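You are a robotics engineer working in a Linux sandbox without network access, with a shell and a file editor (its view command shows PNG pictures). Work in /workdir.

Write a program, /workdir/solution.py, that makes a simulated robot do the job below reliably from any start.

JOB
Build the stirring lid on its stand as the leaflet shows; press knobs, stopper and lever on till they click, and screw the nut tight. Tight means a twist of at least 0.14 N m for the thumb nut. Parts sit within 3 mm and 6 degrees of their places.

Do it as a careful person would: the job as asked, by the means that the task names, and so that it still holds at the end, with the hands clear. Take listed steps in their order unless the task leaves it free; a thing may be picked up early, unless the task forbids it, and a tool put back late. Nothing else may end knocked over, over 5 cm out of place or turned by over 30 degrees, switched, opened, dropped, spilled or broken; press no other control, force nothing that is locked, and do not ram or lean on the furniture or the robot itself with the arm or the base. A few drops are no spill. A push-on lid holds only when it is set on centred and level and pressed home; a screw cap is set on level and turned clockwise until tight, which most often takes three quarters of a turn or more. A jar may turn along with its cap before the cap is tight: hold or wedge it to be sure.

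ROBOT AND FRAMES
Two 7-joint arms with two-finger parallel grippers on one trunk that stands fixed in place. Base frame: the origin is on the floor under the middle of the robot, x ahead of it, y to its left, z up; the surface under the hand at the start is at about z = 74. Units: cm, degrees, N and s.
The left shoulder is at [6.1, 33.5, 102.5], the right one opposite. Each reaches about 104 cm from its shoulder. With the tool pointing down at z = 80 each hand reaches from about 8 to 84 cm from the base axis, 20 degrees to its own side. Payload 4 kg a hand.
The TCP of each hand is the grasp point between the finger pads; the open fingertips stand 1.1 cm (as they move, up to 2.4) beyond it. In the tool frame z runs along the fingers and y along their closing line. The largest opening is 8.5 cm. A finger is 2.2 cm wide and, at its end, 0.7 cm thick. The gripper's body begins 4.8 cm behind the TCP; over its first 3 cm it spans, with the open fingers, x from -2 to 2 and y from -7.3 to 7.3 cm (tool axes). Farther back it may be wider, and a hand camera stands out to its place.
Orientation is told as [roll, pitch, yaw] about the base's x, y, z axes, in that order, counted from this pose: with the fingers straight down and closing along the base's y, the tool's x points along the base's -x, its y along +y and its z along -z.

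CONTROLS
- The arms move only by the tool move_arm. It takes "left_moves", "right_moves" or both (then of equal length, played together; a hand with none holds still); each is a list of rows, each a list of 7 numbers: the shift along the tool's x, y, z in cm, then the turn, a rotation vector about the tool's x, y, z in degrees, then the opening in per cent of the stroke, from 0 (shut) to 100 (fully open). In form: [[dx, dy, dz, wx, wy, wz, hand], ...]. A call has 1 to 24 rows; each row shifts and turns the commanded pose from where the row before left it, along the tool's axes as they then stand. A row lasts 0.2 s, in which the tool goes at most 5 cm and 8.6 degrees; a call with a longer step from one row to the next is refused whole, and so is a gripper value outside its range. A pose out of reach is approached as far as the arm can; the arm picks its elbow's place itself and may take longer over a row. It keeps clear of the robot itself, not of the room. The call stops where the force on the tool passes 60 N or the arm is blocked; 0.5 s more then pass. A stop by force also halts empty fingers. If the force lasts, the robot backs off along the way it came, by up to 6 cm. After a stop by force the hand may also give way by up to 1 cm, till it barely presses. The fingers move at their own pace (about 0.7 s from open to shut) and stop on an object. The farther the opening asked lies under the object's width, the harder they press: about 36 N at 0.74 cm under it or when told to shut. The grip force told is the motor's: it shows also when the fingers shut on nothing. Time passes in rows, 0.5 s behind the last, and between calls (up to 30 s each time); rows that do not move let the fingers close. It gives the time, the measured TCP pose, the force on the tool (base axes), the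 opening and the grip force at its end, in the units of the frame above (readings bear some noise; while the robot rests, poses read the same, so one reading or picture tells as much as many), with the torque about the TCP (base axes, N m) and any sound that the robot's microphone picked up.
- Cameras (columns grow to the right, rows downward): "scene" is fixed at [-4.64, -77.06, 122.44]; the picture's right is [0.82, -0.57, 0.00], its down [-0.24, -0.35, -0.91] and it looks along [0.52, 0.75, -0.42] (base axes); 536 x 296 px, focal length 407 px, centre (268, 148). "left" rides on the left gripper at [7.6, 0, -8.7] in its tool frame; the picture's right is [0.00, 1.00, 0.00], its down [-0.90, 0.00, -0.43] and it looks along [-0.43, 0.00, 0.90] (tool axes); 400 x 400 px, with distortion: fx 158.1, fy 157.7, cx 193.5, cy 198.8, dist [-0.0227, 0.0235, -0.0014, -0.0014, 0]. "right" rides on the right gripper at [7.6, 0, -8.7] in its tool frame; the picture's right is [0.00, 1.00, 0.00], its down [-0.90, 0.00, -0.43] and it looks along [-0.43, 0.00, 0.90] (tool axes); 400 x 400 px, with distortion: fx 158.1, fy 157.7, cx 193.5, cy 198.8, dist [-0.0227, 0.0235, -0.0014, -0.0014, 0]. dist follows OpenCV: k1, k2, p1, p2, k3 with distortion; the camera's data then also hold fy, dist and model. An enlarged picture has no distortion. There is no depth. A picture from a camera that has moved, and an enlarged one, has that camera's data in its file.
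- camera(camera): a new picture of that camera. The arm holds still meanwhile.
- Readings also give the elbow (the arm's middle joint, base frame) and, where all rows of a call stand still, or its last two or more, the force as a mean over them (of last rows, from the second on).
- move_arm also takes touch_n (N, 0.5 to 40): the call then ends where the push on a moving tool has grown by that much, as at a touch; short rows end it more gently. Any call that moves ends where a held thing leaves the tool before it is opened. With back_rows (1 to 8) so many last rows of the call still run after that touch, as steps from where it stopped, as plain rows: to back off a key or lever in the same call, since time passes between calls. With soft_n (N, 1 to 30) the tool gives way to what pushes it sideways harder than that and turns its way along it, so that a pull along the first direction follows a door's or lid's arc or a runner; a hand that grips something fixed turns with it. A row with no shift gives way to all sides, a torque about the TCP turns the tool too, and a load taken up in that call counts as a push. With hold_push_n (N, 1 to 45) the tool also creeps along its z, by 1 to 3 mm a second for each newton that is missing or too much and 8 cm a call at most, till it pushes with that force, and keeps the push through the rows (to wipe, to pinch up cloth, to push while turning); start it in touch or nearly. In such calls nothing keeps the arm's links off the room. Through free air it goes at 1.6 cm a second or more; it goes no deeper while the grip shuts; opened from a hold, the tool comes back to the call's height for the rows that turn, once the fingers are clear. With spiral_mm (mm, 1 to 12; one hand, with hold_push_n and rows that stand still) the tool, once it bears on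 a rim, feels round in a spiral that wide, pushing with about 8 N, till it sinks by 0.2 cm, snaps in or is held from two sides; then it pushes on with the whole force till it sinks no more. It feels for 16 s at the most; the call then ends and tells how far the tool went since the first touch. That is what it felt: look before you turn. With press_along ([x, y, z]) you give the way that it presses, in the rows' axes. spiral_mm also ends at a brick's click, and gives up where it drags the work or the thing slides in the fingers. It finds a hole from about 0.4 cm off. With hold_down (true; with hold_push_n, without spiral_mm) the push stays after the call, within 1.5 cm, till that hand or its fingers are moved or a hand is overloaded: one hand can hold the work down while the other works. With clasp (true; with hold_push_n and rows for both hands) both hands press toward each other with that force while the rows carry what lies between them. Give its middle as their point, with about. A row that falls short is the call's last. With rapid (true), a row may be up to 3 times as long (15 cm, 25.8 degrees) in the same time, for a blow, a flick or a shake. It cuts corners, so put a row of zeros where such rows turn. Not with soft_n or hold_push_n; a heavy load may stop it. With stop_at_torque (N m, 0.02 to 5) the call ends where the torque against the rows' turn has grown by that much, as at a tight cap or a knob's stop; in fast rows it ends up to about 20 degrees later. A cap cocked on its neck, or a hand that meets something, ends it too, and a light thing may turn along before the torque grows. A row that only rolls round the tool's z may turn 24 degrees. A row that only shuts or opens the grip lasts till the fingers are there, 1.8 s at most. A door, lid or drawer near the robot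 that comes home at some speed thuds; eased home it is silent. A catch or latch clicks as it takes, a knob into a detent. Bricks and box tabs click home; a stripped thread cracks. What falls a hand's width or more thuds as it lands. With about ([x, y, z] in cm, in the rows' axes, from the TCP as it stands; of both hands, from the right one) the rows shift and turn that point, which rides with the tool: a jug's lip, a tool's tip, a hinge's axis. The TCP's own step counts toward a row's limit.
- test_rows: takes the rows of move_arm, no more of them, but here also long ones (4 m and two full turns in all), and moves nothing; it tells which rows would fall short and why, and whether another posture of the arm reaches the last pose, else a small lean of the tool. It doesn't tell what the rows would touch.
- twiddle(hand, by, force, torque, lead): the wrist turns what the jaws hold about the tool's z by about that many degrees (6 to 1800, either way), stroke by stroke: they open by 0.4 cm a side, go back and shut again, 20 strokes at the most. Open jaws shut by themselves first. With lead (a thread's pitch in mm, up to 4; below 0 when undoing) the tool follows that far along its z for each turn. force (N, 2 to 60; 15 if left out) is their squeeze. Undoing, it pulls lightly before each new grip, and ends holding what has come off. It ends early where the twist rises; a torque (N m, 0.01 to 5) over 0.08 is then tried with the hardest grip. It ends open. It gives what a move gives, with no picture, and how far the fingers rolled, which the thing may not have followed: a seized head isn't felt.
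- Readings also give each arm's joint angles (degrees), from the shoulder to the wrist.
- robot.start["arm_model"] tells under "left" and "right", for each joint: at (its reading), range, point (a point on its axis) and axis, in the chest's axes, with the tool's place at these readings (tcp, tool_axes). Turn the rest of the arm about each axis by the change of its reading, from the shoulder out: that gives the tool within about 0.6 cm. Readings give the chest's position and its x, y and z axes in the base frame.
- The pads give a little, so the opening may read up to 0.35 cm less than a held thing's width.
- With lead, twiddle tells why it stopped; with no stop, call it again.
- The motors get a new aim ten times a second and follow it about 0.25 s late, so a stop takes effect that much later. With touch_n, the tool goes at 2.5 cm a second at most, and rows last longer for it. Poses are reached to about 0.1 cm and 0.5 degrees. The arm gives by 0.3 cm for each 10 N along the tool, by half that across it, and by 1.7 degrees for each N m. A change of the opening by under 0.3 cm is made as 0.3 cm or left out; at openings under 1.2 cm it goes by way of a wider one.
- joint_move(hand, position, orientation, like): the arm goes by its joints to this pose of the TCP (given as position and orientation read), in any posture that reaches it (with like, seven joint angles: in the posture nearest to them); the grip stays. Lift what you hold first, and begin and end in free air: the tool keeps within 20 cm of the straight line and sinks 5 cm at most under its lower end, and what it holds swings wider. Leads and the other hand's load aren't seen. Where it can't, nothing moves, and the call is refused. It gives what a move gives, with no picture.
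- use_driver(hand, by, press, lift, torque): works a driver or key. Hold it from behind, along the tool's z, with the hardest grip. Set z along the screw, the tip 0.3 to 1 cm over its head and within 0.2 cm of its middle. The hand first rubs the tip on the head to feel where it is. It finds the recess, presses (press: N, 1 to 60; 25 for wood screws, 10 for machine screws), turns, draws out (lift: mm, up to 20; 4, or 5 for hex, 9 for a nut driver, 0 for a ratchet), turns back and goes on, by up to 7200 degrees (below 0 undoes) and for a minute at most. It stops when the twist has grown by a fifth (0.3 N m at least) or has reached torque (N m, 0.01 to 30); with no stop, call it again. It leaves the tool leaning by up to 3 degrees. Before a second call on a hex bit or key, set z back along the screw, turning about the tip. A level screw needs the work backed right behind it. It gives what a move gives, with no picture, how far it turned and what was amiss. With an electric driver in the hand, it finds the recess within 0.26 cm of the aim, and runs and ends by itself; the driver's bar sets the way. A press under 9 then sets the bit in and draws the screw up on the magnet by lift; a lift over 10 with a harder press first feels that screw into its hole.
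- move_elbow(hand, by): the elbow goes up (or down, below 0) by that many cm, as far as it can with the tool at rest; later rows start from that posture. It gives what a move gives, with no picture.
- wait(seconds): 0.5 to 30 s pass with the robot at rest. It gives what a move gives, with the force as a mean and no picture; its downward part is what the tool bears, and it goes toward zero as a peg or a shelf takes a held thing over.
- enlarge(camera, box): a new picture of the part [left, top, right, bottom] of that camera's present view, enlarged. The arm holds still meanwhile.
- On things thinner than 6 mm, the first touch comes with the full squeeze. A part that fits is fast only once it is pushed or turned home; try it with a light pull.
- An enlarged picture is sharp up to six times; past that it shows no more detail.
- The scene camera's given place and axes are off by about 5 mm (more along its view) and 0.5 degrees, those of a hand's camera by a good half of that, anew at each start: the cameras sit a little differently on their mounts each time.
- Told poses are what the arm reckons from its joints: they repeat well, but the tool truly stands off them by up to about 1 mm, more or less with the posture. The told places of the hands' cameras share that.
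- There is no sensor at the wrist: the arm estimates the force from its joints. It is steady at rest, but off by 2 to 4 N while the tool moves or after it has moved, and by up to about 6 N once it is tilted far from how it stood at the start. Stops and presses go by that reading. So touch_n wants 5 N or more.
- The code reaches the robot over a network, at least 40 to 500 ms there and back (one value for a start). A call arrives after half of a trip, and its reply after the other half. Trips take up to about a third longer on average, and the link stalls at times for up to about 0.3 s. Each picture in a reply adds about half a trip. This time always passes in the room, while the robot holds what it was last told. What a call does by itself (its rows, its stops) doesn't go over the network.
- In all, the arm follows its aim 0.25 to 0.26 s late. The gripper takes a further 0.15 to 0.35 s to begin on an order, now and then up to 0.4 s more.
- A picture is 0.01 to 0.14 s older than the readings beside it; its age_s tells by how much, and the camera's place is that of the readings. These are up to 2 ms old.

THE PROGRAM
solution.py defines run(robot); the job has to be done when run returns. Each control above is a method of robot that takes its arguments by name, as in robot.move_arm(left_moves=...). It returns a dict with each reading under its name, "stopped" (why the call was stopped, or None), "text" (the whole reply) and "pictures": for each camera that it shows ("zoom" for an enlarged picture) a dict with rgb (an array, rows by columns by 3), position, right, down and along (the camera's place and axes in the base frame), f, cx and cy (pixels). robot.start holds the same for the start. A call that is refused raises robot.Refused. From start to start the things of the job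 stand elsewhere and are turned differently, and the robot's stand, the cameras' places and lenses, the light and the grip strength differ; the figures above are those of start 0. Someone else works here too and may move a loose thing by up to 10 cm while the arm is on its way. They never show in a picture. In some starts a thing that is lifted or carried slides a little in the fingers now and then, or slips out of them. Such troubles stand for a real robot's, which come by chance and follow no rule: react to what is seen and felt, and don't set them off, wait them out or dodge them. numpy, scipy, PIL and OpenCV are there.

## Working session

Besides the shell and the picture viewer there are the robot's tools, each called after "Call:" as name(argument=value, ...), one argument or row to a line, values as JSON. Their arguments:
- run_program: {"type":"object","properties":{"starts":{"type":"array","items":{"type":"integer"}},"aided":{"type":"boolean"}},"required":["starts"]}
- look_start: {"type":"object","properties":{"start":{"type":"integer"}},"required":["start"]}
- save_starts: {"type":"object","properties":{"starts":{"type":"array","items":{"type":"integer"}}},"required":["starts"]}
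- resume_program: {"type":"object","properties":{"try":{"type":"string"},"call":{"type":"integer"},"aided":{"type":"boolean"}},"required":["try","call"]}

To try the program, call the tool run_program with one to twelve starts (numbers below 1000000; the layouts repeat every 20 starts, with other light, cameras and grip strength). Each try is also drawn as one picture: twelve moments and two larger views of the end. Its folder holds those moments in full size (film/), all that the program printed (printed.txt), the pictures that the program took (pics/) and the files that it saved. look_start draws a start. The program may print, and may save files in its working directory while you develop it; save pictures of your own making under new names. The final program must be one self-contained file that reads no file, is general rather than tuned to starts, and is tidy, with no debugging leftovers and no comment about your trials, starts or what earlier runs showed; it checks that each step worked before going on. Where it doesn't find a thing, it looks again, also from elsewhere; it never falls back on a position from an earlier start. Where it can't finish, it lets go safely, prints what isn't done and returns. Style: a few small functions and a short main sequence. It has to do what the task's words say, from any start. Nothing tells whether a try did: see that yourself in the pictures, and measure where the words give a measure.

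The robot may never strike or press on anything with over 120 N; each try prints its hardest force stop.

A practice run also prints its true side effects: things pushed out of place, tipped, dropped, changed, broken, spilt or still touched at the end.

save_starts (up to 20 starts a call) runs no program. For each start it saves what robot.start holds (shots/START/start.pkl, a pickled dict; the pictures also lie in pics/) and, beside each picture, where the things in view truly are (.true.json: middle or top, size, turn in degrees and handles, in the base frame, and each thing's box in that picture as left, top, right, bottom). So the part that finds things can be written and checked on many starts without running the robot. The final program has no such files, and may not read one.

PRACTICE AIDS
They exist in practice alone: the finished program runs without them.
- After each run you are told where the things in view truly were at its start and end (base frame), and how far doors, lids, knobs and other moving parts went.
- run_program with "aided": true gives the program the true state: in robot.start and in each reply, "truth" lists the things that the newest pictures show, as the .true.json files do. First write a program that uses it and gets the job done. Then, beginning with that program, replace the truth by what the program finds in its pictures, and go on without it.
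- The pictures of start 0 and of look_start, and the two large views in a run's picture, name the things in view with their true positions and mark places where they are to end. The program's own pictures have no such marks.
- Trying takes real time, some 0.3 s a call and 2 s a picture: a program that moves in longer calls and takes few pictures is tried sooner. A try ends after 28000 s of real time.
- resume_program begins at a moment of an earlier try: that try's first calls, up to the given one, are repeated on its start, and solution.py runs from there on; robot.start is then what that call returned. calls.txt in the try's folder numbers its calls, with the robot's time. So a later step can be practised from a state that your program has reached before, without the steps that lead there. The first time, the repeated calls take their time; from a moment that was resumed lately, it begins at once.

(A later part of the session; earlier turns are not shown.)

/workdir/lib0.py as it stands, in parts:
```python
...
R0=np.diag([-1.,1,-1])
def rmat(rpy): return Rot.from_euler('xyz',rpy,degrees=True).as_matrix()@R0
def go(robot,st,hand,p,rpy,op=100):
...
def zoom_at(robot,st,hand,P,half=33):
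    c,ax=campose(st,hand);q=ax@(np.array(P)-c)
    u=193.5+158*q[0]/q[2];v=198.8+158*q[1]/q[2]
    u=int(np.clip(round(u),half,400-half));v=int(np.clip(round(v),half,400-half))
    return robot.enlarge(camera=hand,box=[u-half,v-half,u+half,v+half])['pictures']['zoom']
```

View /workdir/v/a.png

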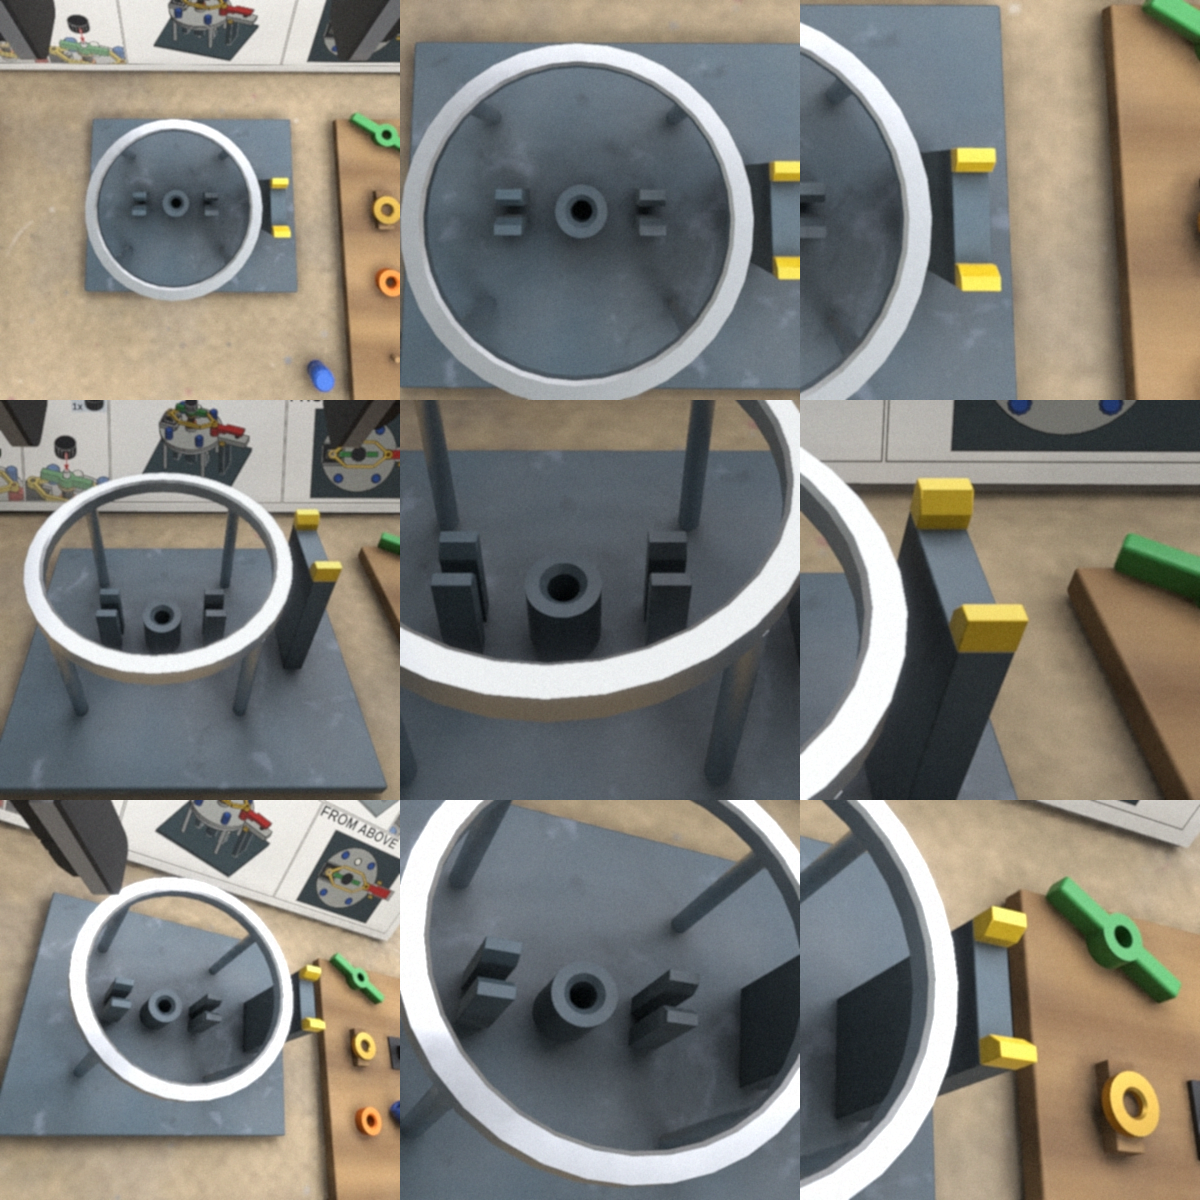

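View /workdir/v/b.png

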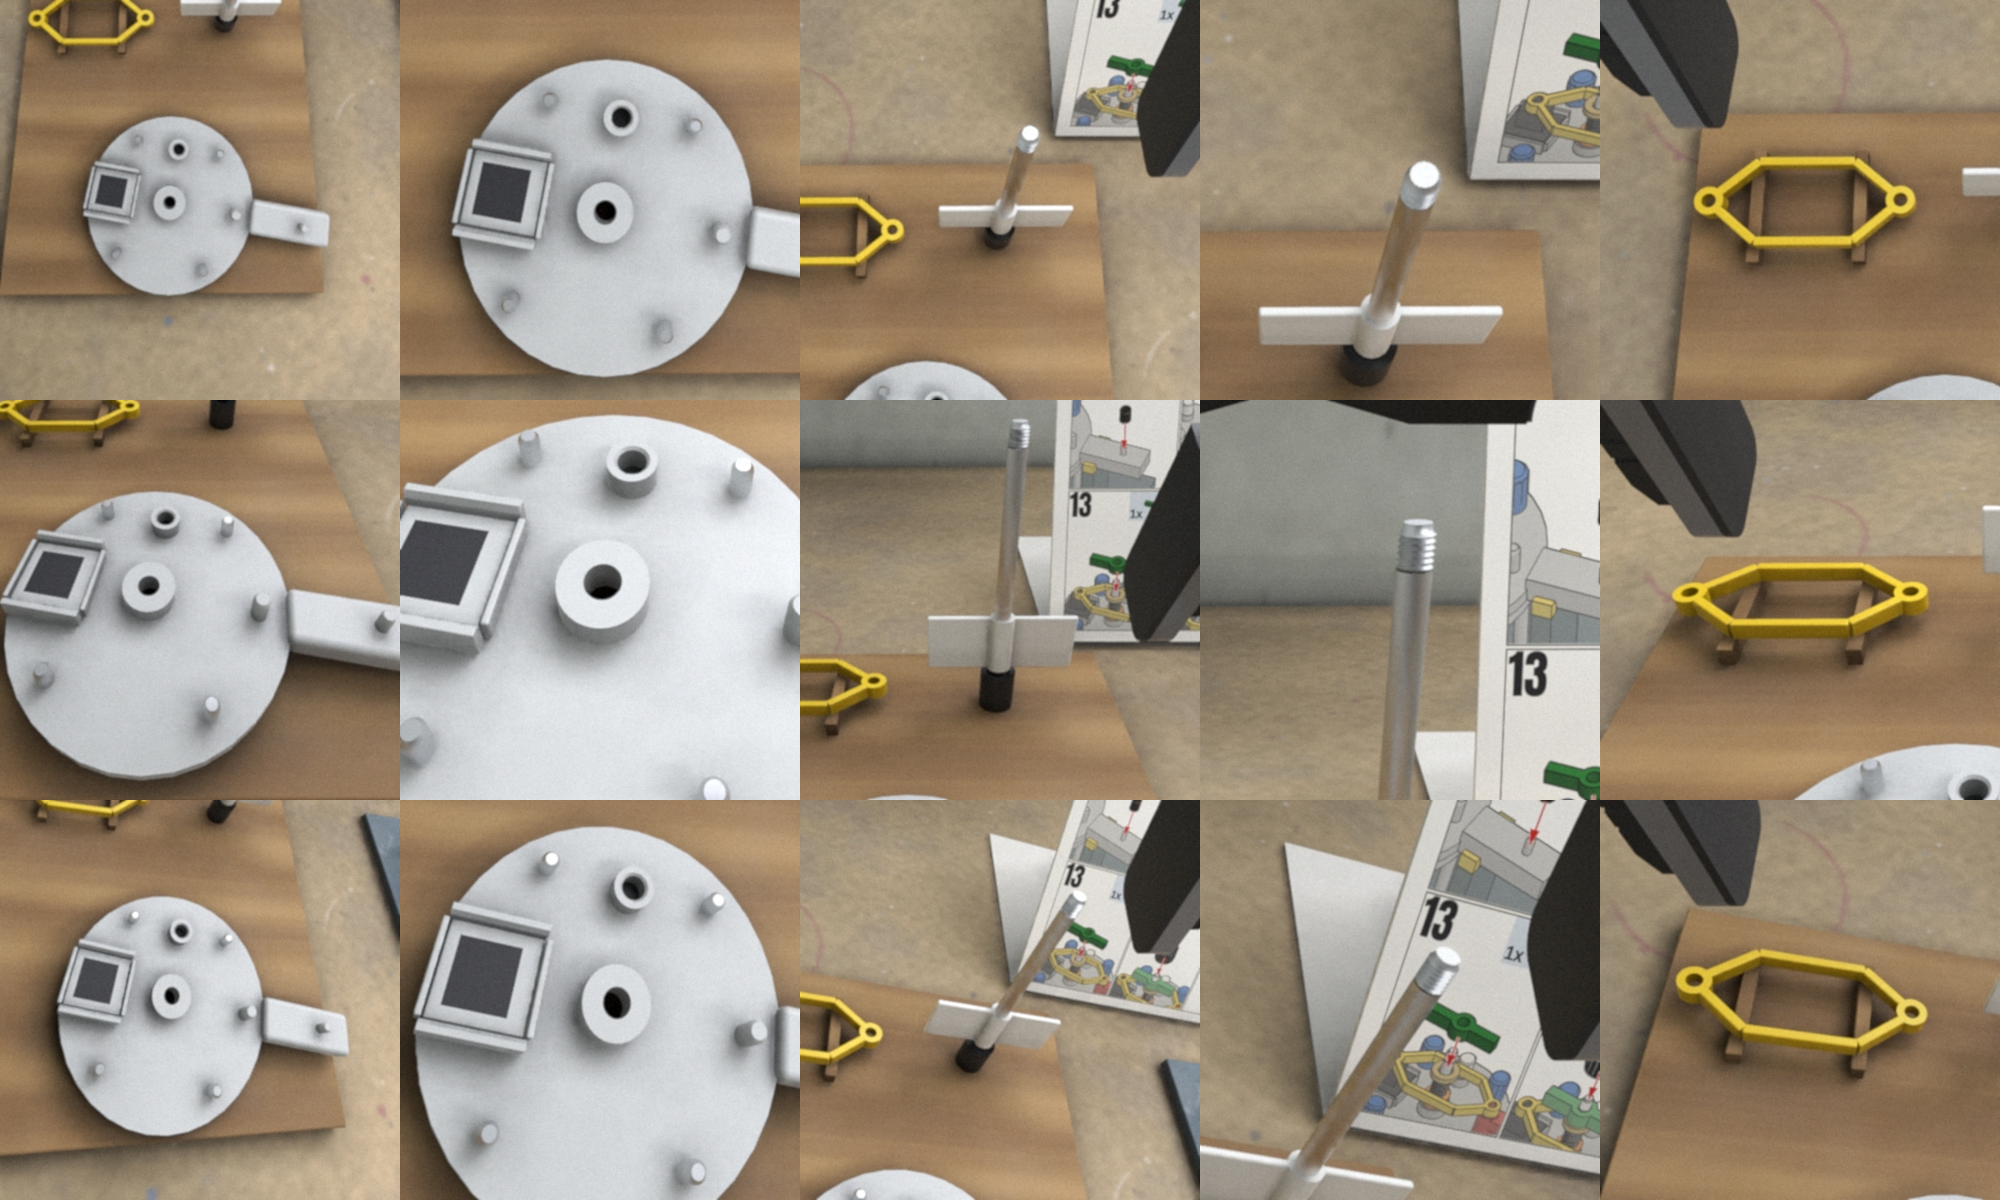

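```bash
cd /workdir; cat > solution.py <<'E'
import sys,time; sys.path.insert(0,'/workdir')
from lib0 import *
def run(robot):
    st=robot.start
    out={}
    t0=time.time()
    st=go(robot,st,'right',[48,-25,100],[0,0,0])
    for d in ([0,0,0],[.05,0,0],[.05,0,0],[0,.03,0],[0,.03,0],[0,0,.05],[0,0,.05],[-.1,-.06,-.1],[0,0,0]):
        st=robot.move_arm(right_moves=[d+[0,0,0,100]]);print(d,st['right_position'],st['right_orientation'],st['right_force'],st['time'])
    print('t',time.time()-t0);t0=time.time()
    st=go(robot,st,'left',[44,-3,104],[-65,0,90][::1] if 0 else Rot.from_euler('xz',[0,0],degrees=True).as_matrix()@Rot.from_euler('yz',[-60,-90],degrees=True).as_matrix()@R0)
    for yaw in (0,90):
      for op in (100,50,20,0):
        if op==100: st=go(robot,st,'right',[44,-30,104],[0,0,yaw],op)
        else: st=robot.move_arm(right_moves=[[0]*6+[op]])
        print(op,st['right_gripper_width'],st['right_grasp_force'],st['time'])
        out[yaw,op]=zoom_at(robot,st,'left',[44,-30,111],62)
        out[yaw,op,'st']=st
        if yaw==0:
            out['own',op]=robot.enlarge(camera='right',box=[93,130,293,330])['pictures']['zoom']
    print('t',time.time()-t0);t0=time.time()
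    st=go(robot,st,'right',[44,-48,100],[0,0,0],0)
    for op in (0,20,50,100):
        st=go(robot,st,'right',[44,-48,78],[0,0,0],op)
        st=robot.move_arm(right_moves=[[0,0,.3,0,0,0,op]]*12,touch_n=6)
        print(op,st['right_gripper_width'],st['right_position'],st['right_force'],st['stopped'])
        st=robot.wait(seconds=.5);print(st['right_position'],st['right_force'])
        for i in range(3):
            st=robot.move_arm(right_moves=[[0,0,-.1,0,0,0,op],[0]*6+[op],[0]*6+[op]]);print(st['right_position'],st['right_force'])
    print('t',time.time()-t0);t0=time.time()
    pickle.dump(out,open('parts.pkl','wb'))
E
```

```text
(no output)
```

Call:
run_program(
  starts=[0],
)

```text
start 0: the program ran to its end; ended at 62 s after 56 calls; force stops 0; side effects: none; picture: runs/007_start0/film.png
truly, at the start (base frame, cm): stirring paddle middle [52.0, 27.0, 81.9], turned -90.0 degrees; pouring lid middle [37.8, 28.7, 76.6], turned -100.0 degrees; spout shutter middle [47.4, -17.9, 76.4], turned -90.0 degrees; short spring middle [39.4, -18.8, 75.8], turned -166.0 degrees; link frame middle [52.0, 37.8, 76.3], turned -90.0 degrees; shaft seal middle [41.9, -12.7, 75.6], turned -90.0 degrees; long spring middle [45.9, -24.2, 76.1], turned -135.0 degrees; thrust washer middle [47.4, -12.7, 76.1], turned -90.0 degrees; drive bar middle [53.4, -13.2, 75.7], turned -123.0 degrees; clamp knob middle [34.9, -7.1, 75.0], turned 96.0 degrees; clamp knob middle [42.4, -16.4, 75.9], turned 35.0 degrees; clamp knob middle [36.4, -23.1, 76.2], turned -90.0 degrees; clamp knob middle [31.2, -29.6, 74.7], turned 162.0 degrees; vent stopper middle [52.4, -36.7, 74.7], turned -90.0 degrees; thumb lever middle [52.4, -26.0, 76.7], turned -90.0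 degrees; thumb nut middle [34.9, -17.4, 76.0], turned -65.0 degrees
truly, at the end (base frame, cm): stirring paddle middle [52.0, 27.0, 81.9], turned -90.0 degrees; pouring lid middle [37.8, 28.7, 76.6], turned -100.0 degrees; spout shutter middle [47.4, -17.9, 76.4], turned -90.0 degrees; short spring middle [39.4, -18.8, 75.8], turned -166.0 degrees; link frame middle [52.0, 37.8, 76.3], turned -90.0 degrees; shaft seal middle [41.9, -12.7, 75.6], turned -90.0 degrees; long spring middle [45.9, -24.2, 76.1], turned -135.0 degrees; thrust washer middle [47.4, -12.7, 76.1], turned -90.0 degrees; drive bar middle [53.4, -13.2, 75.7], turned -123.0 degrees; clamp knob middle [34.9, -7.1, 75.0], turned 96.0 degrees; clamp knob middle [42.4, -16.4, 75.9], turned 35.0 degrees; clamp knob middle [36.4, -23.1, 76.2], turned -90.0 degrees; clamp knob middle [31.2, -29.6, 74.7], turned 162.0 degrees; vent stopper middle [52.4, -36.7, 74.7], turned -90.0 degrees; thumb lever middle [52.4, -26.0, 76.7], turned -90.0 degrees; thumb nut middle [34.9, -17.4, 76.0], turned -65.0 degrees
1, 99.99] [0.0, -0.1, 0.0] [1.5, -0.4, 0.8] 8.5
t 1.7674405574798584
left [43.92, -2.73, 104.06] [-0.8, -59.3, -88.4] None [-17.0, 96.3, -132.5, 110.1, 84.7, 72.8, 175.5]
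right [44.04, -29.99, 104.07] [0.1, -0.2, 0.1] None [126.9, -38.0, 85.1, 97.1, 38.0, 87.3, 135.0]
100 8.51 0.0 14.3
50 4.2 0.0 16.1
20 1.71 0.0 17.7
0 0.0 27.2 19.1
right [43.97, -29.95, 103.98] [0.0, -0.2, 68.4] None [140.9, -66.3, 55.7, 96.9, 58.7, 117.5, 175.3]
100 8.51 0.1 22.0
50 4.28 0.1 23.5
20 1.68 0.2 25.0
0 0.0 29.0 26.3
t 6.727668046951294
right [44.08, -48.02, 100.03] [-0.1, 0.0, 0.0] None [110.7, -60.4, 71.3, 97.5, 57.5, 102.3, 143.3]
right [43.98, -47.97, 77.99] [0.0, 0.1, 0.1] None [112.0, -79.7, 89.9, 114.9, 80.5, 85.7, 133.6]
0 0.0 [44.0, -47.94, 76.4] [1.6, 0.7, 1.6] stopped in row 7 (right hand): the force on the tool changed by as much as was asked; the commanded pose now lies on the row's line, as far along as the tool got
[44.01, -47.95, 76.4] [1.8, 0.6, 1.3]
[44.0, -47.97, 76.51] [0.8, 0.7, 0.3]
[44.01, -47.94, 76.6] [-0.1, 0.0, 1.2]
[44.04, -47.95, 76.7] [0.2, 0.2, 0.8]
right [43.93, -48.0, 78.02] [0.0, 0.0, 0.0] None [111.8, -79.4, 90.1, 115.1, 80.5, 85.5, 133.5]
20 1.68 [43.95, -48.01, 76.42] [0.4, -1.4, 2.0] stopped in row 7 (right hand): the force on the tool changed by as much as was asked; the commanded pose now lies on the row's line, as far along as the tool got
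[43.95, -48.02, 76.42] [0.5, -1.3, 1.6]
[43.98, -48.0, 76.54] [0.2, -1.4, 1.1]
[43.96, -48.02, 76.65] [0.7, 0.4, 0.1]
[43.96, -48.03, 76.75] [1.1, 0.3, 0.2]
right [43.94, -48.0, 77.95] [0.0, 0.0, 0.0] None [111.8, -79.3, 90.3, 115.1, 80.5, 85.2, 133.5]
50 4.28 [44.01, -47.98, 76.21] [-0.1, -1.0, -0.4] stopped in row 8 (right hand): the force on the tool changed by as much as was asked; the commanded pose now lies on the row's line, as far along as the tool got
[44.0, -47.99, 76.21] [-0.1, -0.9, -0.5]
[43.98, -47.99, 76.31] [0.1, -0.8, -0.6]
[43.99, -47.99, 76.44] [0.6, -0.7, -1.2]
[43.99, -47.99, 76.53] [1.3, -0.3, -0.9]
right [43.98, -47.96, 77.98] [-0.1, -0.1, 0.1] None [111.9, -79.1, 90.5, 115.1, 80.4, 84.9, 133.6]
100 8.51 [44.0, -47.99, 75.08] [1.2, -0.9, 2.3] stopped in row 12 (right hand): the force on the tool changed by as much as was asked; the commanded pose now lies on the row's line, as far along as the tool got
[44.01, -48.0, 75.08] [1.5, -0.7, 1.8]
[44.0, -48.02, 75.21] [0.7, -2.4, 1.6]
[44.0, -48.01, 75.29] [0.6, -1.7, 1.4]
[44.02, -48.03, 75.39] [0.1, -2.2, 1.0]
t 7.242284297943115
```

```bash
cd /workdir; python3 -c "
import cv2,numpy as np,pickle
o=pickle.load(open('runs/007_start0/parts.pkl','rb'))
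cv2.imwrite('v/a.png',np.vstack([np.hstack([o[k,i]['rgb'][::-1,::-1,::-1] for i in (100,50,20,0)]) for k in (0,90,'own')]))
"
```

```text
(no output)
```

View /workdir/v/a.png

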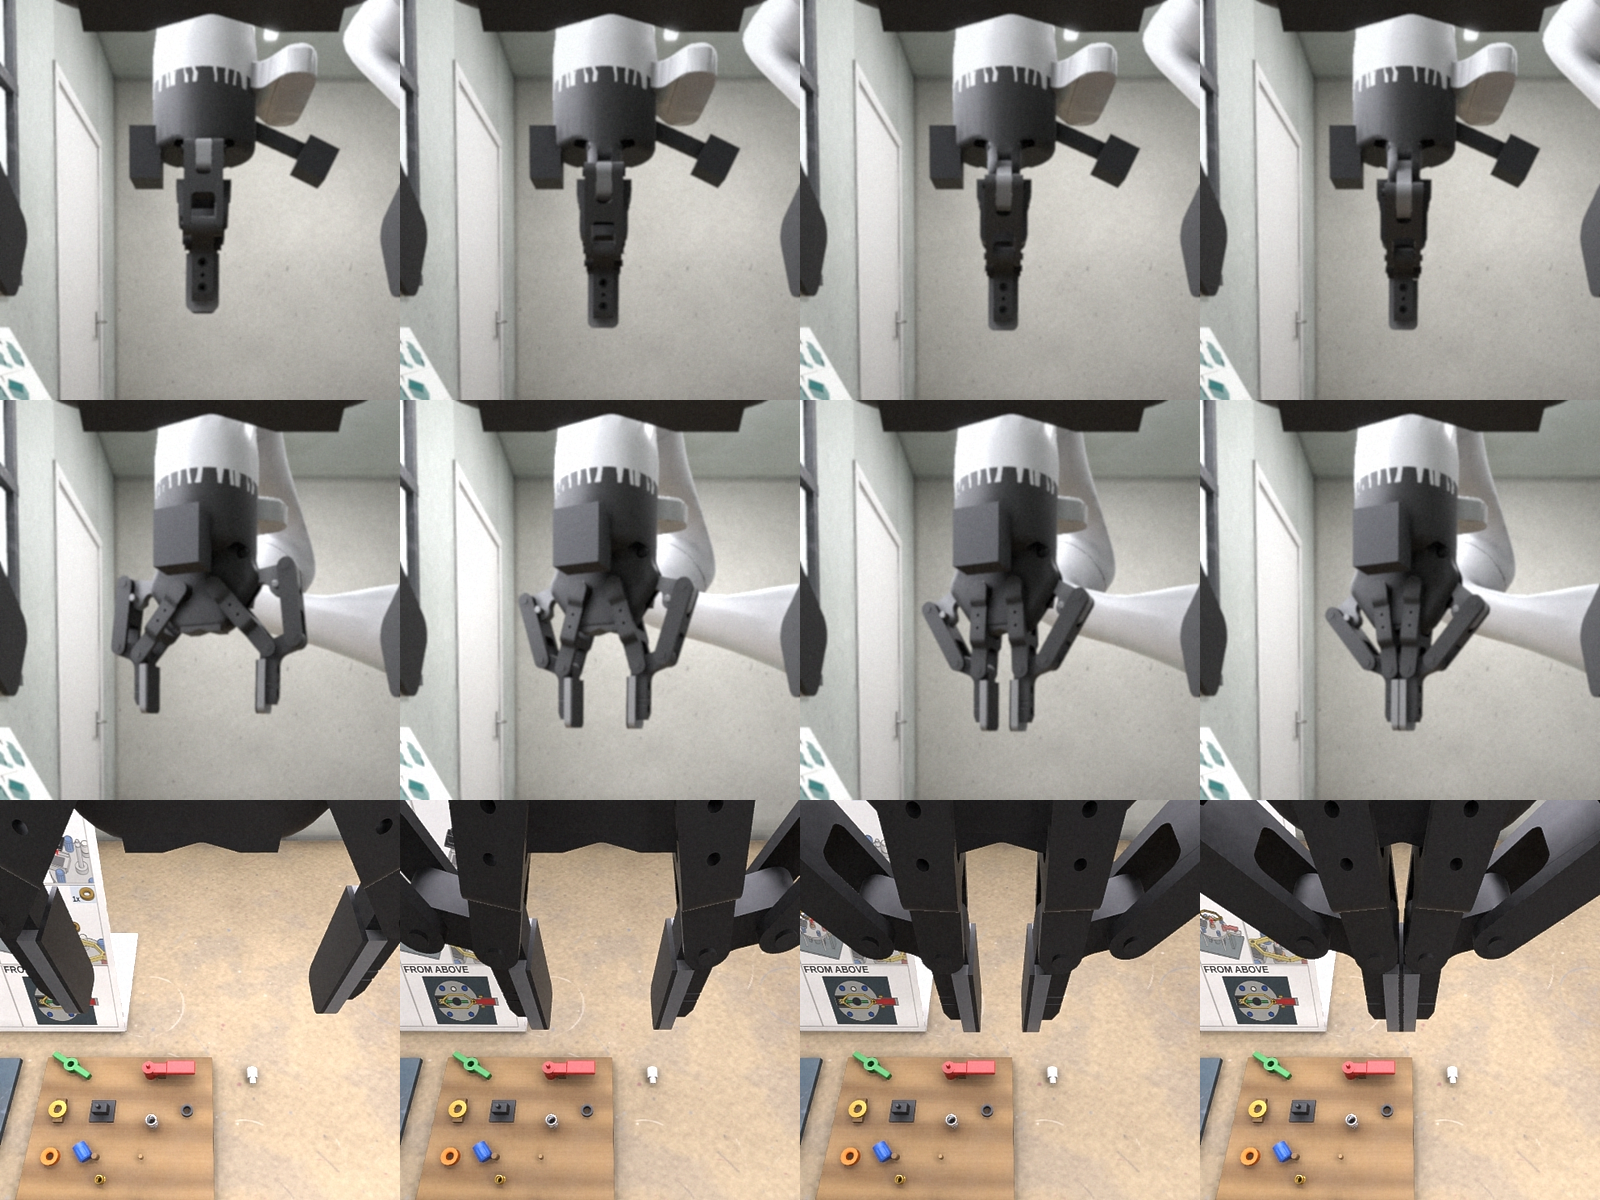

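```bash
cd /workdir; head -12 runs/007_start0/printed.txt; cat > t1.py <<'E'
from lib0 import *
o=pickle.load(open('runs/007_start0/parts.pkl','rb'))
ims=[]
for k in ((0,20),(90,20),(90,100)):
    p=o[k];st=o[k+('st',)];R=rmat(st['right_orientation']);t=np.array(st['right_position'])
    im=cv2.resize(p['rgb'][...,::-1],None,fx=2,fy=2,interpolation=cv2.INTER_CUBIC)
    im=(255*(im/255.)**.6).astype('u1')
    def pr(X):
        X=R@X+t-p['position'];z=X@p['along']
        return (int(2*(p['cx']+p['f']*(X@p['right'])/z)),int(2*(p['cy']+p['f']*(X@p['down'])/z)))
    for a in range(-12,13,2):
        for z in range(-20,3,2):
            X=np.array([a,0,z]) if k[0]==0 else np.array([0,a,z])
            cv2.circle(im,pr(X),2,(0,0,255) if a==0 or z%10==0 else (0,200,0),-1)
    ims.append(im[::-1,::-1][:720,100:740])
cv2.imwrite('v/a.png',np.hstack(ims))
E
python3 t1.py
```

```text
right [47.95, -24.96, 99.98] [0.0, 0.0, 0.0] None [141.3, -42.6, 94.5, 94.4, 42.8, 83.8, 129.1]
[0, 0, 0] [47.94, -25.0, 100.01] [0.0, -0.1, 0.0] [2.0, -0.7, 0.8] 2.3
[0.05, 0, 0] [47.95, -25.0, 100.01] [0.0, -0.1, 0.0] [2.0, -0.8, 0.9] 3.1
[0.05, 0, 0] [47.95, -25.0, 100.01] [0.0, -0.1, 0.0] [2.0, -0.7, 0.9] 3.9
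[0, 0.03, 0] [47.85, -24.94, 99.97] [0.0, -0.1, 0.0] [1.9, -0.6, 0.8] 4.6
[0, 0.03, 0] [47.86, -24.94, 99.98] [0.0, -0.1, 0.0] [2.0, -0.5, 0.7] 5.4
[0, 0, 0.05] [47.85, -24.94, 99.98] [0.0, -0.1, 0.0] [2.0, -0.6, 0.8] 6.2
[0, 0, 0.05] [47.84, -24.94, 99.89] [0.0, -0.1, 0.0] [1.9, -0.7, 0.9] 7.0
[-0.1, -0.06, -0.1] [47.96, -25.01, 100.0] [0.0, -0.1, 0.0] [1.5, -0.4, 0.7] 7.8
[0, 0, 0] [47.95, -25.01, 99.99] [0.0, -0.1, 0.0] [1.5, -0.4, 0.8] 8.5
t 1.7674405574798584
left [43.92, -2.73, 104.06] [-0.8, -59.3, -88.4] None [-17.0, 96.3, -132.5, 110.1, 84.7, 72.8, 175.5]
```

View /workdir/v/a.png

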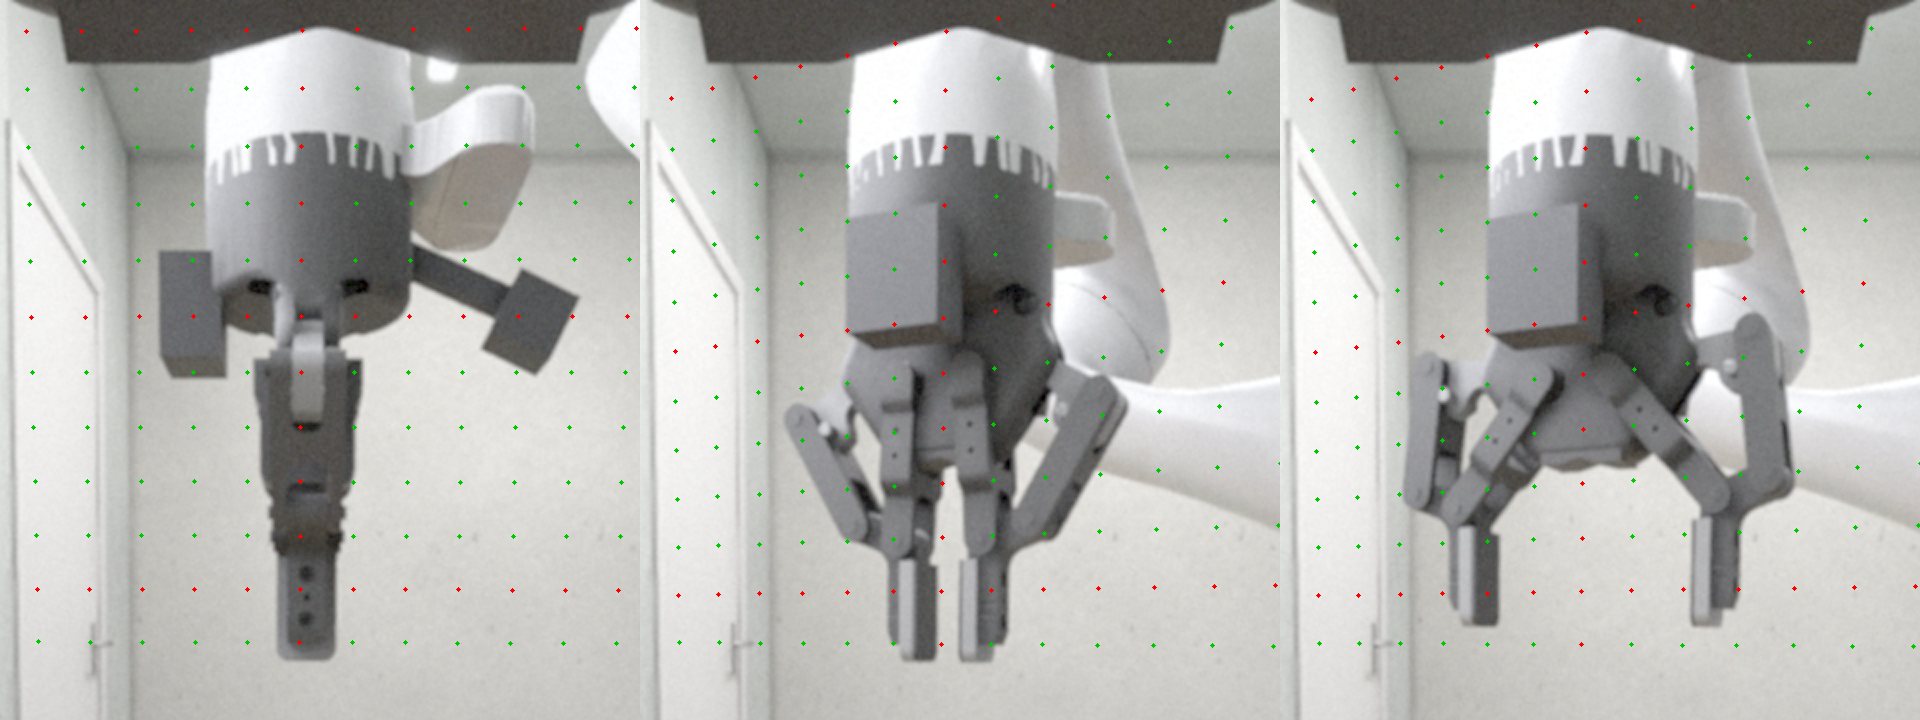

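```bash
cd /workdir; df -h . | tail -1; mkdir -p src; cat > src/a_geom.py <<'E'
"""Builds the stirring lid on its stand, step by step as the leaflet shows.

Every part is found in the hand cameras by matching its shape, is stood upright where need be, is
measured again in the fingers, is set in its place by feel, and is looked at once more when let go.
Lengths are in cm, angles in degrees, and poses are 4 x 4 matrices in the base frame.
"""
import itertools

import cv2
import numpy as np
from scipy.spatial import ConvexHull
from scipy.spatial.transform import Rotation

X, Y, Z = np.eye(3)


class Trouble(Exception):
    """A step did not work as it should."""


# ------------------------------------------------------------------------------------------ poses

def shift(x=0.0, y=0.0, z=0.0):
    pose = np.eye(4)
    pose[:3, 3] = x, y, z
    return pose


def turn(axis, degrees=1.0):
    pose = np.eye(4)
    pose[:3, :3] = cv2.Rodrigues(np.radians(degrees) * np.asarray(axis, float))[0]
    return pose


def frame(x, y, z, origin):
    pose = np.eye(4)
    pose[:3] = np.column_stack([x, y, z, origin])
    return pose


def inverse(pose):
    return frame(*pose[:3, :3], -pose[:3, :3].T @ pose[:3, 3])


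def apply(pose, points):
    return np.asarray(points, float) @ pose[:3, :3].T + pose[:3, 3]


def placed(pose, origin):
    """The same orientation at another place."""
    return frame(*pose[:3, :3].T, origin)


def unit(vector):
    return vector / np.maximum(np.linalg.norm(vector, axis=-1, keepdims=True), 1e-12)


def angle(a, b):
    return np.degrees(np.arccos(np.clip(unit(a) @ unit(b), -1, 1)))


def swing(a, b):
    """The least turn that takes direction a to direction b."""
    axis = np.cross(a, b)
    if np.linalg.norm(axis) < 1e-9:
        axis = np.cross(a, [0.3, 0.5, 0.8])
    return turn(unit(axis), angle(a, b))


def difference(a, b):
    """Shift and rotation vector from pose a to pose b, in the axes of a."""
    step = inverse(a) @ b
    return np.r_[step[:3, 3], Rotation.from_matrix(step[:3, :3]).as_rotvec(degrees=True)]


def stepped(pose, step):
    return pose @ placed(turn(step[3:]), step[:3])


def distance(a, b):
    return np.linalg.norm(a[:3, 3] - b[:3, 3])


def heading(vector):
    return np.degrees(np.arctan2(vector[1], vector[0]))


def wrapped(degrees, period=360.0):
    return (degrees + period / 2) % period - period / 2

E
cat > src/d_arm.py <<'E'

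# ------------------------------------------------------------------------------------------- arms

STROKE = 8.5
DOWN = np.diag([-1.0, 1.0, -1.0, 1.0])
CAMERA = frame(Y, [-0.9026, 0, -0.4304], [-0.4304, 0, 0.9026], [7.6, 0, -8.7])


class Kinematics:
    """Postures of a seven-joint arm, from the robot's own model of it."""

    def __init__(self, model, chest, outward):
        self.points = np.array(model["point"]) + chest
        self.axes = np.array(model["axis"])
        self.at = np.array(model["at"])
        self.range = np.array(model["range"])
        self.tool = frame(*model["tool_axes"], np.array(model["tcp"]) + chest)
        self.outward = outward
        straight = self.links(np.zeros(7))
        axes = np.array([link[:3, :3] @ axis for link, axis in zip(straight, self.axes)])
        self.signs = np.sign(np.where(np.arange(7) % 2, axes[:, 1], axes[:, 2]))
        self.straight_tool = (straight[-1] @ self.tool)[:3, :3]
        self.shoulder = np.r_[self.points[0, :2], self.points[1, 2]]
        ends = [self.shoulder, self.points[3], self.points[5], self.tool[:3, 3]]
        self.lengths = np.linalg.norm(np.diff(ends, axis=0), axis=1)

    def links(self, joints):
        moves = [shift(*point) @ turn(unit(axis), change) @ shift(*-point)
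                 for point, axis, change in zip(self.points, self.axes, joints - self.at)]
        return list(itertools.accumulate(moves, np.matmul))

    def postures(self, tool):
        """The elbow-up postures that reach a pose, and how awkward each is."""
        upper, fore, hand = self.lengths
        wrist = tool[:3, 3] - hand * tool[:3, 2]
        span = np.linalg.norm(wrist - self.shoulder)
        if not 1.0 + abs(upper - fore) < span < upper + fore - 1.5:
            return np.zeros((0, 7)), np.zeros(0)
        along = unit(wrist - self.shoulder)
        side = unit(np.cross(Z, along))
        foot = (span ** 2 + upper ** 2 - fore ** 2) / (2 * span)
        swivel = np.arange(-30.0, 51.0, 5.0)
        out = (np.outer(np.cos(np.radians(swivel)), np.cross(along, side))
               + np.outer(np.sin(np.radians(swivel)), side * self.outward))
        elbow = foot * along + np.sqrt(upper ** 2 - foot ** 2) * out
        z = unit(elbow)
        y = unit(np.cross(z, span * along - elbow))
        arm = np.stack([np.cross(y, z), y, z], axis=2)
        bend = angle(elbow[0], span * along - elbow[0])
        hand = (arm @ turn(Y, bend)[:3, :3]).transpose(0, 2, 1) @ tool[:3, :3] @ self.straight_tool.T
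        joints = self.signs * np.column_stack([euler_zyz(arm), np.full(len(z), bend), euler_zyz(hand)])
        room = np.minimum(joints - self.range[:, 0], self.range[:, 1] - joints)
        room = np.column_stack([room, abs(joints[:, 5]) - 8])
        cost = (np.clip(1 - room / 25, 0, None) ** 2).sum(axis=1) * 3 + ((swivel - 5) / 40) ** 2
        sideways = (self.shoulder + elbow)[:, 1] * self.outward
        good = (room.min(axis=1) > 7) & (sideways < 50) & (sideways > 8)
        return joints[good], cost[good]


def euler_zyz(turns):
    return np.degrees(np.column_stack([np.arctan2(turns[:, 1, 2], turns[:, 0, 2]),
                                       np.arccos(np.clip(turns[:, 2, 2], -1, 1)),
                                       np.arctan2(turns[:, 2, 1], -turns[:, 2, 0])]))


class Arm:
    """One arm with its gripper and its camera."""

    def __init__(self, robot, side, readings):
        self.robot, self.side, self.readings = robot, side, readings
        self.outward = 1 if side == "left" else -1
        self.kinematics = Kinematics(robot.start["arm_model"][side], robot.start["chest position"], self.outward)
        self.opening = STROKE
        self.mount = np.eye(4)

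    def reading(self, name):
        return np.array(self.readings[f"{self.side}_{name}"])

    @property
    def pose(self):
        tool = np.eye(4)
        tool[:3, :3] = Rotation.from_euler("xyz", self.reading("orientation"), degrees=True).as_matrix()
        return placed(tool @ DOWN, self.reading("position"))

    @property
    def width(self):
        return float(self.reading("gripper_width"))

    def call(self, name, **arguments):
        reply = getattr(self.robot, name)(**arguments)
        self.readings.update(reply)
        return reply

    def rows(self, steps, **options):
        """Plays steps of the tool; gives the last reply."""
        rows = [[*map(float, step), 100 * self.opening / STROKE] for step in steps]
        for first in range(0, len(rows), 24):
            reply = self.call("move_arm", **{f"{self.side}_moves": rows[first:first + 24]}, **options)
            if reply["stopped"]:
                break
        return reply

    def move(self, *goals, pace=4.0, **options):
        """Goes in straight lines through the goals, at most `pace` cm a row, and comes to rest."""
        steps, now = [], self.pose
        for goal in goals:
            start, whole = now, difference(now, goal)
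            count = int(max(np.linalg.norm(whole[:3]) / pace, np.linalg.norm(whole[3:]) / 8.0)) + 1
            for done in range(1, count + 1):
                after = stepped(start, whole * done / count)
                steps.append(difference(now, after))
                now = after
        return self.rows(steps + [np.zeros(6)], **options)

    def grip(self, opening):
        self.opening = float(np.clip(opening, 0, STROKE))
        return self.rows([np.zeros(6)])

    def posture(self, tool):
        """The best posture for a pose and its cost, or None if the pose is out of reach."""
        joints, cost = self.kinematics.postures(tool)
        if not len(joints):
            return None
        cost = cost + (((joints - self.reading("joint angles")) / 200) ** 2).sum(axis=1)
        return joints[cost.argmin()], cost.min()

    def swing_to(self, tool, joints):
        angles = Rotation.from_matrix((tool @ DOWN)[:3, :3]).as_euler("xyz", degrees=True)
        return self.call("joint_move", hand=self.side, position=tool[:3, 3].tolist(),
                         orientation=angles.tolist(), like=joints.tolist())

    def look(self, point, radius):
        """An enlarged picture of what lies within the radius of a point."""
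        seen = apply(inverse(self.pose @ CAMERA @ self.mount), point)
        slope = seen[:2] / seen[2]
        half = np.clip(158 * radius / seen[2] * np.sqrt(1 + slope @ slope), 33, 199)
        middle = np.clip([193.5, 198.8] + 158 * slope, half, 400 - half)
        box = [int(round(edge)) for edge in (*(middle - half), *(middle + half))]
        return View(self.call("enlarge", camera=self.side, box=box)["pictures"]["zoom"], self)

E
cat > src/b_view.py <<'E'

class View:
    """A picture with the place of its camera."""

    def __init__(self, picture, arm):
        self.rgb = picture["rgb"]
        self.arm, self.tool, self.width = arm, arm.pose, arm.width
        self.told = frame(picture["right"], picture["down"], picture["along"], picture["position"])
        self.focal = picture["f"]
        self.centre = np.array([picture["cx"], picture["cy"]])

    @property
    def camera(self):
        return self.told @ self.arm.mount

    def project(self, points):
        seen = apply(inverse(self.camera), points)
        return self.centre + self.focal * seen[..., :2] / np.maximum(seen[..., 2:], 1e-3)

E
cat > dev.py <<'E'
"""development helpers (not part of the solution)"""
import glob,json,pickle,time,os,sys,types
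import numpy as np,cv2
def load():
    src=''.join(open(f).read() for f in sorted(glob.glob('/workdir/src/*.py')))
    open('/tmp/core_%d.py'%os.getpid(),'w').write(src)
    m=types.ModuleType('core');exec(compile(src,'/tmp/core_%d.py'%os.getpid(),'exec'),m.__dict__);return m
class Tap:
    """logs every call; keeps what is needed to rebuild the views"""
    def __init__(s,robot,n0=0):
        s._r=robot;s.start=robot.start;s.Refused=robot.Refused;s.n=n0;s.tag='';s.log=open('calls.log','w');s.meta=[];s.last=dict(robot.start)
    def __getattr__(s,name):
        def f(**kw):
            t=time.time();s.n+=1
            short={k:(v if not k.endswith('moves') else (len(v),np.round(np.sum(v,0)[:6],2).tolist(),round(v[-1][6],1))) for k,v in kw.items()}
            short={k:(np.round(v,1).tolist() if k in('position','orientation','like') else v) for k,v in short.items()}
            try: r=getattr(s._r,name)(**kw)
            except s.Refused as e:
                print(s.n,s.tag,name,short,'REFUSED',e,file=s.log,flush=True);raise
            s.last.update(r)
            side=kw.get('hand') or kw.get('camera') or ('left' if 'left_moves' in kw else 'right')
            if name in('enlarge','camera'):
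                s.meta.append(dict(n=s.n,tag=s.tag,side=side,read={k:v for k,v in s.last.items() if k.startswith(side+'_')},truth=r.get('truth')))
                print(s.n,s.tag,name,short,'%.1fs'%(time.time()-t),file=s.log,flush=True)
            else:
                extra=[l for l in r['text'].split('\n') if not l.startswith(('left_','right_','time','chest','stopped')) and 'joints allow' not in l]
                print(s.n,s.tag,name,short,'->',r.get('time'),*[r.get(side+'_'+k) for k in('position','orientation','force','moment','gripper_width','grasp_force','joint angles')],r['stopped'] or '',*extra,'%.1fs'%(time.time()-t),file=s.log,flush=True)
            return r
        return f
    def save(s):
        pickle.dump(s.meta,open('meta.pkl','wb'))
class FakeArm:
    def __init__(s,side): s.side=side;s.mount=np.eye(4);s.balance=np.ones(3)
def views(C,run,arms=None):
    """rebuilds the views of a run: list of views with .tag and .n"""
    arms=arms or {k:FakeArm(k) for k in('left','right')};out=[]
    for m in pickle.load(open(run+'/meta.pkl','rb')):
        f=glob.glob(run+'/pics/%03d_*.json'%m['n'])
        if not f or m['side']=='scene': continue
        p=json.load(open(f[0]));p['rgb']=cv2.imread(f[0][:-4]+'png')[...,::-1].copy()
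        a=arms[m['side']];r=m['read'];T=np.eye(4)
        T[:3,:3]=C.Rotation.from_euler('xyz',r[a.side+'_orientation'],degrees=True).as_matrix()
        a.pose=C.placed(T@C.DOWN,r[a.side+'_position']);a.width=r[a.side+'_gripper_width']
        v=C.View(p,a);v.tag=m['tag'];v.n=m['n'];v.truth=m.get('truth');out.append(v)
    return out,arms
def truth(s):
    th={}
    for c in ['scene','left','right']:
        for t in json.load(open(f'/workdir/shots/{s%20}/pics/000_{c}.true.json'))['things']: th[t['name'],tuple(t['centre'])]=t
    return list(th.values())
def sheet(ims,cols,name='a',scale=1.0):
    ims=list(ims)
    while len(ims)%cols: ims.append(np.zeros_like(ims[0]))
    im=np.vstack([np.hstack(ims[i:i+cols]) for i in range(0,len(ims),cols)])
    if scale!=1: im=cv2.resize(im,None,fx=scale,fy=scale,interpolation=cv2.INTER_AREA)
    cv2.imwrite(f'/workdir/v/{name}.png',im[...,::-1] if im.ndim==3 else im)
E
cat > t1.py <<'E'
import dev,pickle,numpy as np
C=dev.load()
np.set_printoptions(precision=1,suppress=True,linewidth=150)
for s in (0,1,4):
  d=pickle.load(open(f'shots/{s}/start.pkl','rb'))
  class R: start=d
  for side in('left','right'):
    a=C.Arm(R,side,dict(d));k=a.kinematics
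    j,c=a.posture(a.pose)
    print(side,k.signs,k.lengths,a.reading('joint angles'),j,round(c,2),C.difference(k.links(j)[-1]@k.tool,a.pose))
a=C.Arm(R,'right',dict(d))
for p in ([48,3,88],[53,18,88],[30,-20,78],[24,-12,78],[50,-45,78],[60,-10,78]):
  print(p,[ (y,int(a.posture(C.shift(*p)@C.turn(C.Z,y)@C.DOWN)[0][6])) for y in range(-60,91,15) if a.posture(C.shift(*p)@C.turn(C.Z,y)@C.DOWN)])
E
python3 t1.py
```

```text
/dev/vda        252G  1.5G   80G   2% /
left [-1.  1.  1.  1.  1.  1.  1.] [42.1 31.4 31. ] [ 14.9  22.  -24.1  78.4   8.9  81.5 141.2] [ 23.2  20.3 -11.5  79.1   4.   81.  145.3] 0.01 [-0.3 -0.   0.1 -0.   0.  -0. ]
right [ 1.  1. -1.  1. -1.  1. -1.] [42.1 31.4 31. ] [115.6 -36.7  76.5  93.6  35.8  95.  141.4] [-64.4  23.4 -88.4  92.1  23.5  87.3 155. ] 2.27 [-1.6 -0.6  0.5  0.   0.  -0. ]
left [-1.  1.  1.  1.  1.  1.  1.] [42.1 31.4 31. ] [  9.9  34.8 -29.4  70.5  16.6  78.8 141.9] [ 21.1  31.8  -8.3  71.3   4.5  77.2 150.6] 0.02 [-0.2  0.1  0.1 -0.   0.   0. ]
right [ 1.  1. -1.  1. -1.  1. -1.] [42.1 31.4 31. ] [-41.   33.3 -81.1  85.7  32.9  88.7 140.9] [-36.3  21.3 -61.6  87.2  18.8  82.6 153.9] 0.35 [-1.2 -0.2  0.4 -0.   0.  -0. ]
left [-1.  1.  1.  1.  1.  1.  1.] [42.1 31.4 31. ] [ 19.6  35.2 -20.4  52.2  11.6  94.3 144.4] [ 25.3  33.7  -7.5  52.9   4.1  93.7 148.7] 0.02 [-0.2  0.   0.1 -0.   0.   0. ]
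right [ 1.  1. -1.  1. -1.  1. -1.] [42.1 31.4 31. ] [  34.9   26.3   68.9   80.4  -24.4   89.5 -147.9] [  27.1   23.5   54.1   78.8  -18.9   87.  -154.3] 0.66 [ 1.  -0.1 -0.4  0.  -0.   0. ]
[48, 3, 88] [(-60, 75), (-45, 90), (-30, 105), (-15, 116), (0, 131), (15, 146), (30, 153), (45, -159), (60, -152), (75, -145), (90, -130)]
[53, 18, 88] [(-60, 63), (-45, 78), (-30, 93), (-15, 108), (0, 123), (15, 138), (30, 153), (45, 167), (75, -161), (90, -146)]
[30, -20, 78] []
[24, -12, 78] [(-60, 8), (-45, 23), (-30, 38), (-15, 53), (0, 68), (15, -151), (30, -136), (45, -121), (60, -106), (75, -91), (90, -76)]
[50, -45, 78] [(-60, 120), (-45, 135), (-30, -156), (-15, -151), (0, -149), (15, -149), (30, -134), (45, -119), (60, -104), (75, -89), (90, -74)]
[60, -10, 78] [(-60, 92), (-45, 103), (-30, 118), (-15, 133), (0, 148), (15, -164), (30, -152), (45, -149), (60, -143), (75, -128), (90, -113)]
```

```bash
cd /workdir; sed -i 's/room = np.column_stack(\[room, abs(joints\[:, 5\]) - 8\])/room = np.column_stack([room + [0, 0, 0, 3, 0, 0, 0], abs(joints[:, 5]) - 8])/' src/d_arm.py
cat > collect.py <<'E'
import dev,numpy as np
C=dev.load()
from types import SimpleNamespace
def viewpoint(a,target,d,dist,yaws=range(-180,180,15),pitches=(0,-15,15,-30,30),zmin=80):
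    d=C.unit(np.array(d,float));eye=np.array(target)+dist*d;best=None
    for yaw in yaws:
        for p in pitches:
            T=C.turn(C.Z,yaw)@C.turn(C.Y,p)@C.DOWN
            s=T[:3,:3].T@-d;fw=np.degrees(np.arctan2(-s[0],s[2]));sw=np.degrees(np.arcsin(s[1]))
            if not(-10<fw<27 and abs(sw)<35): continue
            T=C.placed(T,eye-T[:3,:3]@C.CAMERA[:3,3])
            if T[2,3]<zmin: continue
            r=a.posture(T)
            if r is None: continue
            c=r[1]+np.linalg.norm(C.difference(a.pose,T)[3:])/60+abs(p)/30
            if best is None or c<best[0]: best=c,T
    return best and best[1]
def travel(a,T,top=96):
    j,_=a.posture(T);now=a.pose
    if np.abs(j-a.reading('joint angles')).max()<50 and C.distance(now,T)<25:
        return a.move(T)
    up=C.placed(now,[*now[:2,3],max(top,now[2,3])]);over=C.placed(T,[*T[:2,3],max(top,T[2,3])])
    if now[2,3]<top: a.move(up)
    try: a.swing_to(over,(a.posture(over) or (j,))[0])
    except a.robot.Refused as e: print('refused',e); a.move(over)
    a.move(T)
def run(robot):
    r=dev.Tap(robot);rd=dict(robot.start);L,R=C.Arm(r,'left',rd),C.Arm(r,'right',rd)
    try:
        th={}
        for t in robot.start['truth']: th.setdefault(t['name'],[]).append(np.array(t['centre']))
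        w=th['thrust washer'][0];S=np.array([w[0]+.5,w[1]+15.5,74])
        for a,o in((L,R),(R,L)):
            travel(o,C.shift(38,42*o.outward,108)@C.DOWN)
            travel(a,C.shift(48,12*a.outward,108)@C.DOWN)
            r.tag='over';a.look(a.pose[:3,3]-[4,0,34],40)
            for y in(-4.5,4.5):
                r.tag='finger';a.look(C.apply(a.pose,[1,y,0]),1)
            for yaw,d in((-60,[0,0,1]),(0,[-.6,0,1]),(0,[0,.5,1]),(0,[0,-.5,1]),(60,[.3,0,1]),(120,[0,.3,1])):
                T=viewpoint(a,S+[0,0,5],d,24,yaws=[yaw,yaw+15,yaw-15],zmin=88)
                if T is None: print('none',yaw);continue
                travel(a,T);r.tag='stand';a.look(S+[0,0,4],12)
            if a is L:
                for dy in(-6,6):
                    travel(a,viewpoint(a,S+[-4,30,0],[0,dy,30],31,zmin=92))
                    r.tag='leftboard';a.look(S+[-4,30,1],19)
                for k,rad in(('pouring lid',10),('stirring paddle',8),('link frame',6)):
                    P=th[k][0]
                    for d in([-.3,-.35,1],[-.3,.35,1]):
                        T=viewpoint(a,P,d,22,zmin=92) 
                        if T is None: T=viewpoint(a,P,d,28,zmin=92)
                        travel(a,T);r.tag=k;a.look(P,rad)
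            else:
                for dy in(7,-7):
                    travel(a,viewpoint(a,S+[-5,-24,0],[0,dy,30],31,zmin=92))
                    for dx in(-8,8):
                        for dy2 in(-9,9):
                            r.tag='rightboard';a.look(S+[-5+dx,-24+dy2,1],10.5)
                for k,Ps in th.items():
                    if k in('pouring lid','stirring paddle','link frame','lid stand','stirring lid leaflet'): continue
                    for P in Ps:
                        for d in([-.15,-.4,1],[-.15,.4,1]):
                            T=viewpoint(a,P,d,19,zmin=86 if P[1]+d[1]*17>S[1]-22 else 80)
                            if T is None: T=viewpoint(a,P,d,22,zmin=86)
                            if T is None: print('no view',k);continue
                            travel(a,T);r.tag=k;a.look(P,4.2)
    finally: r.save()
E
cat > solution.py <<'E'
import sys; sys.path.insert(0,'/workdir')
from collect import run
E
```

```text
(no output)
```

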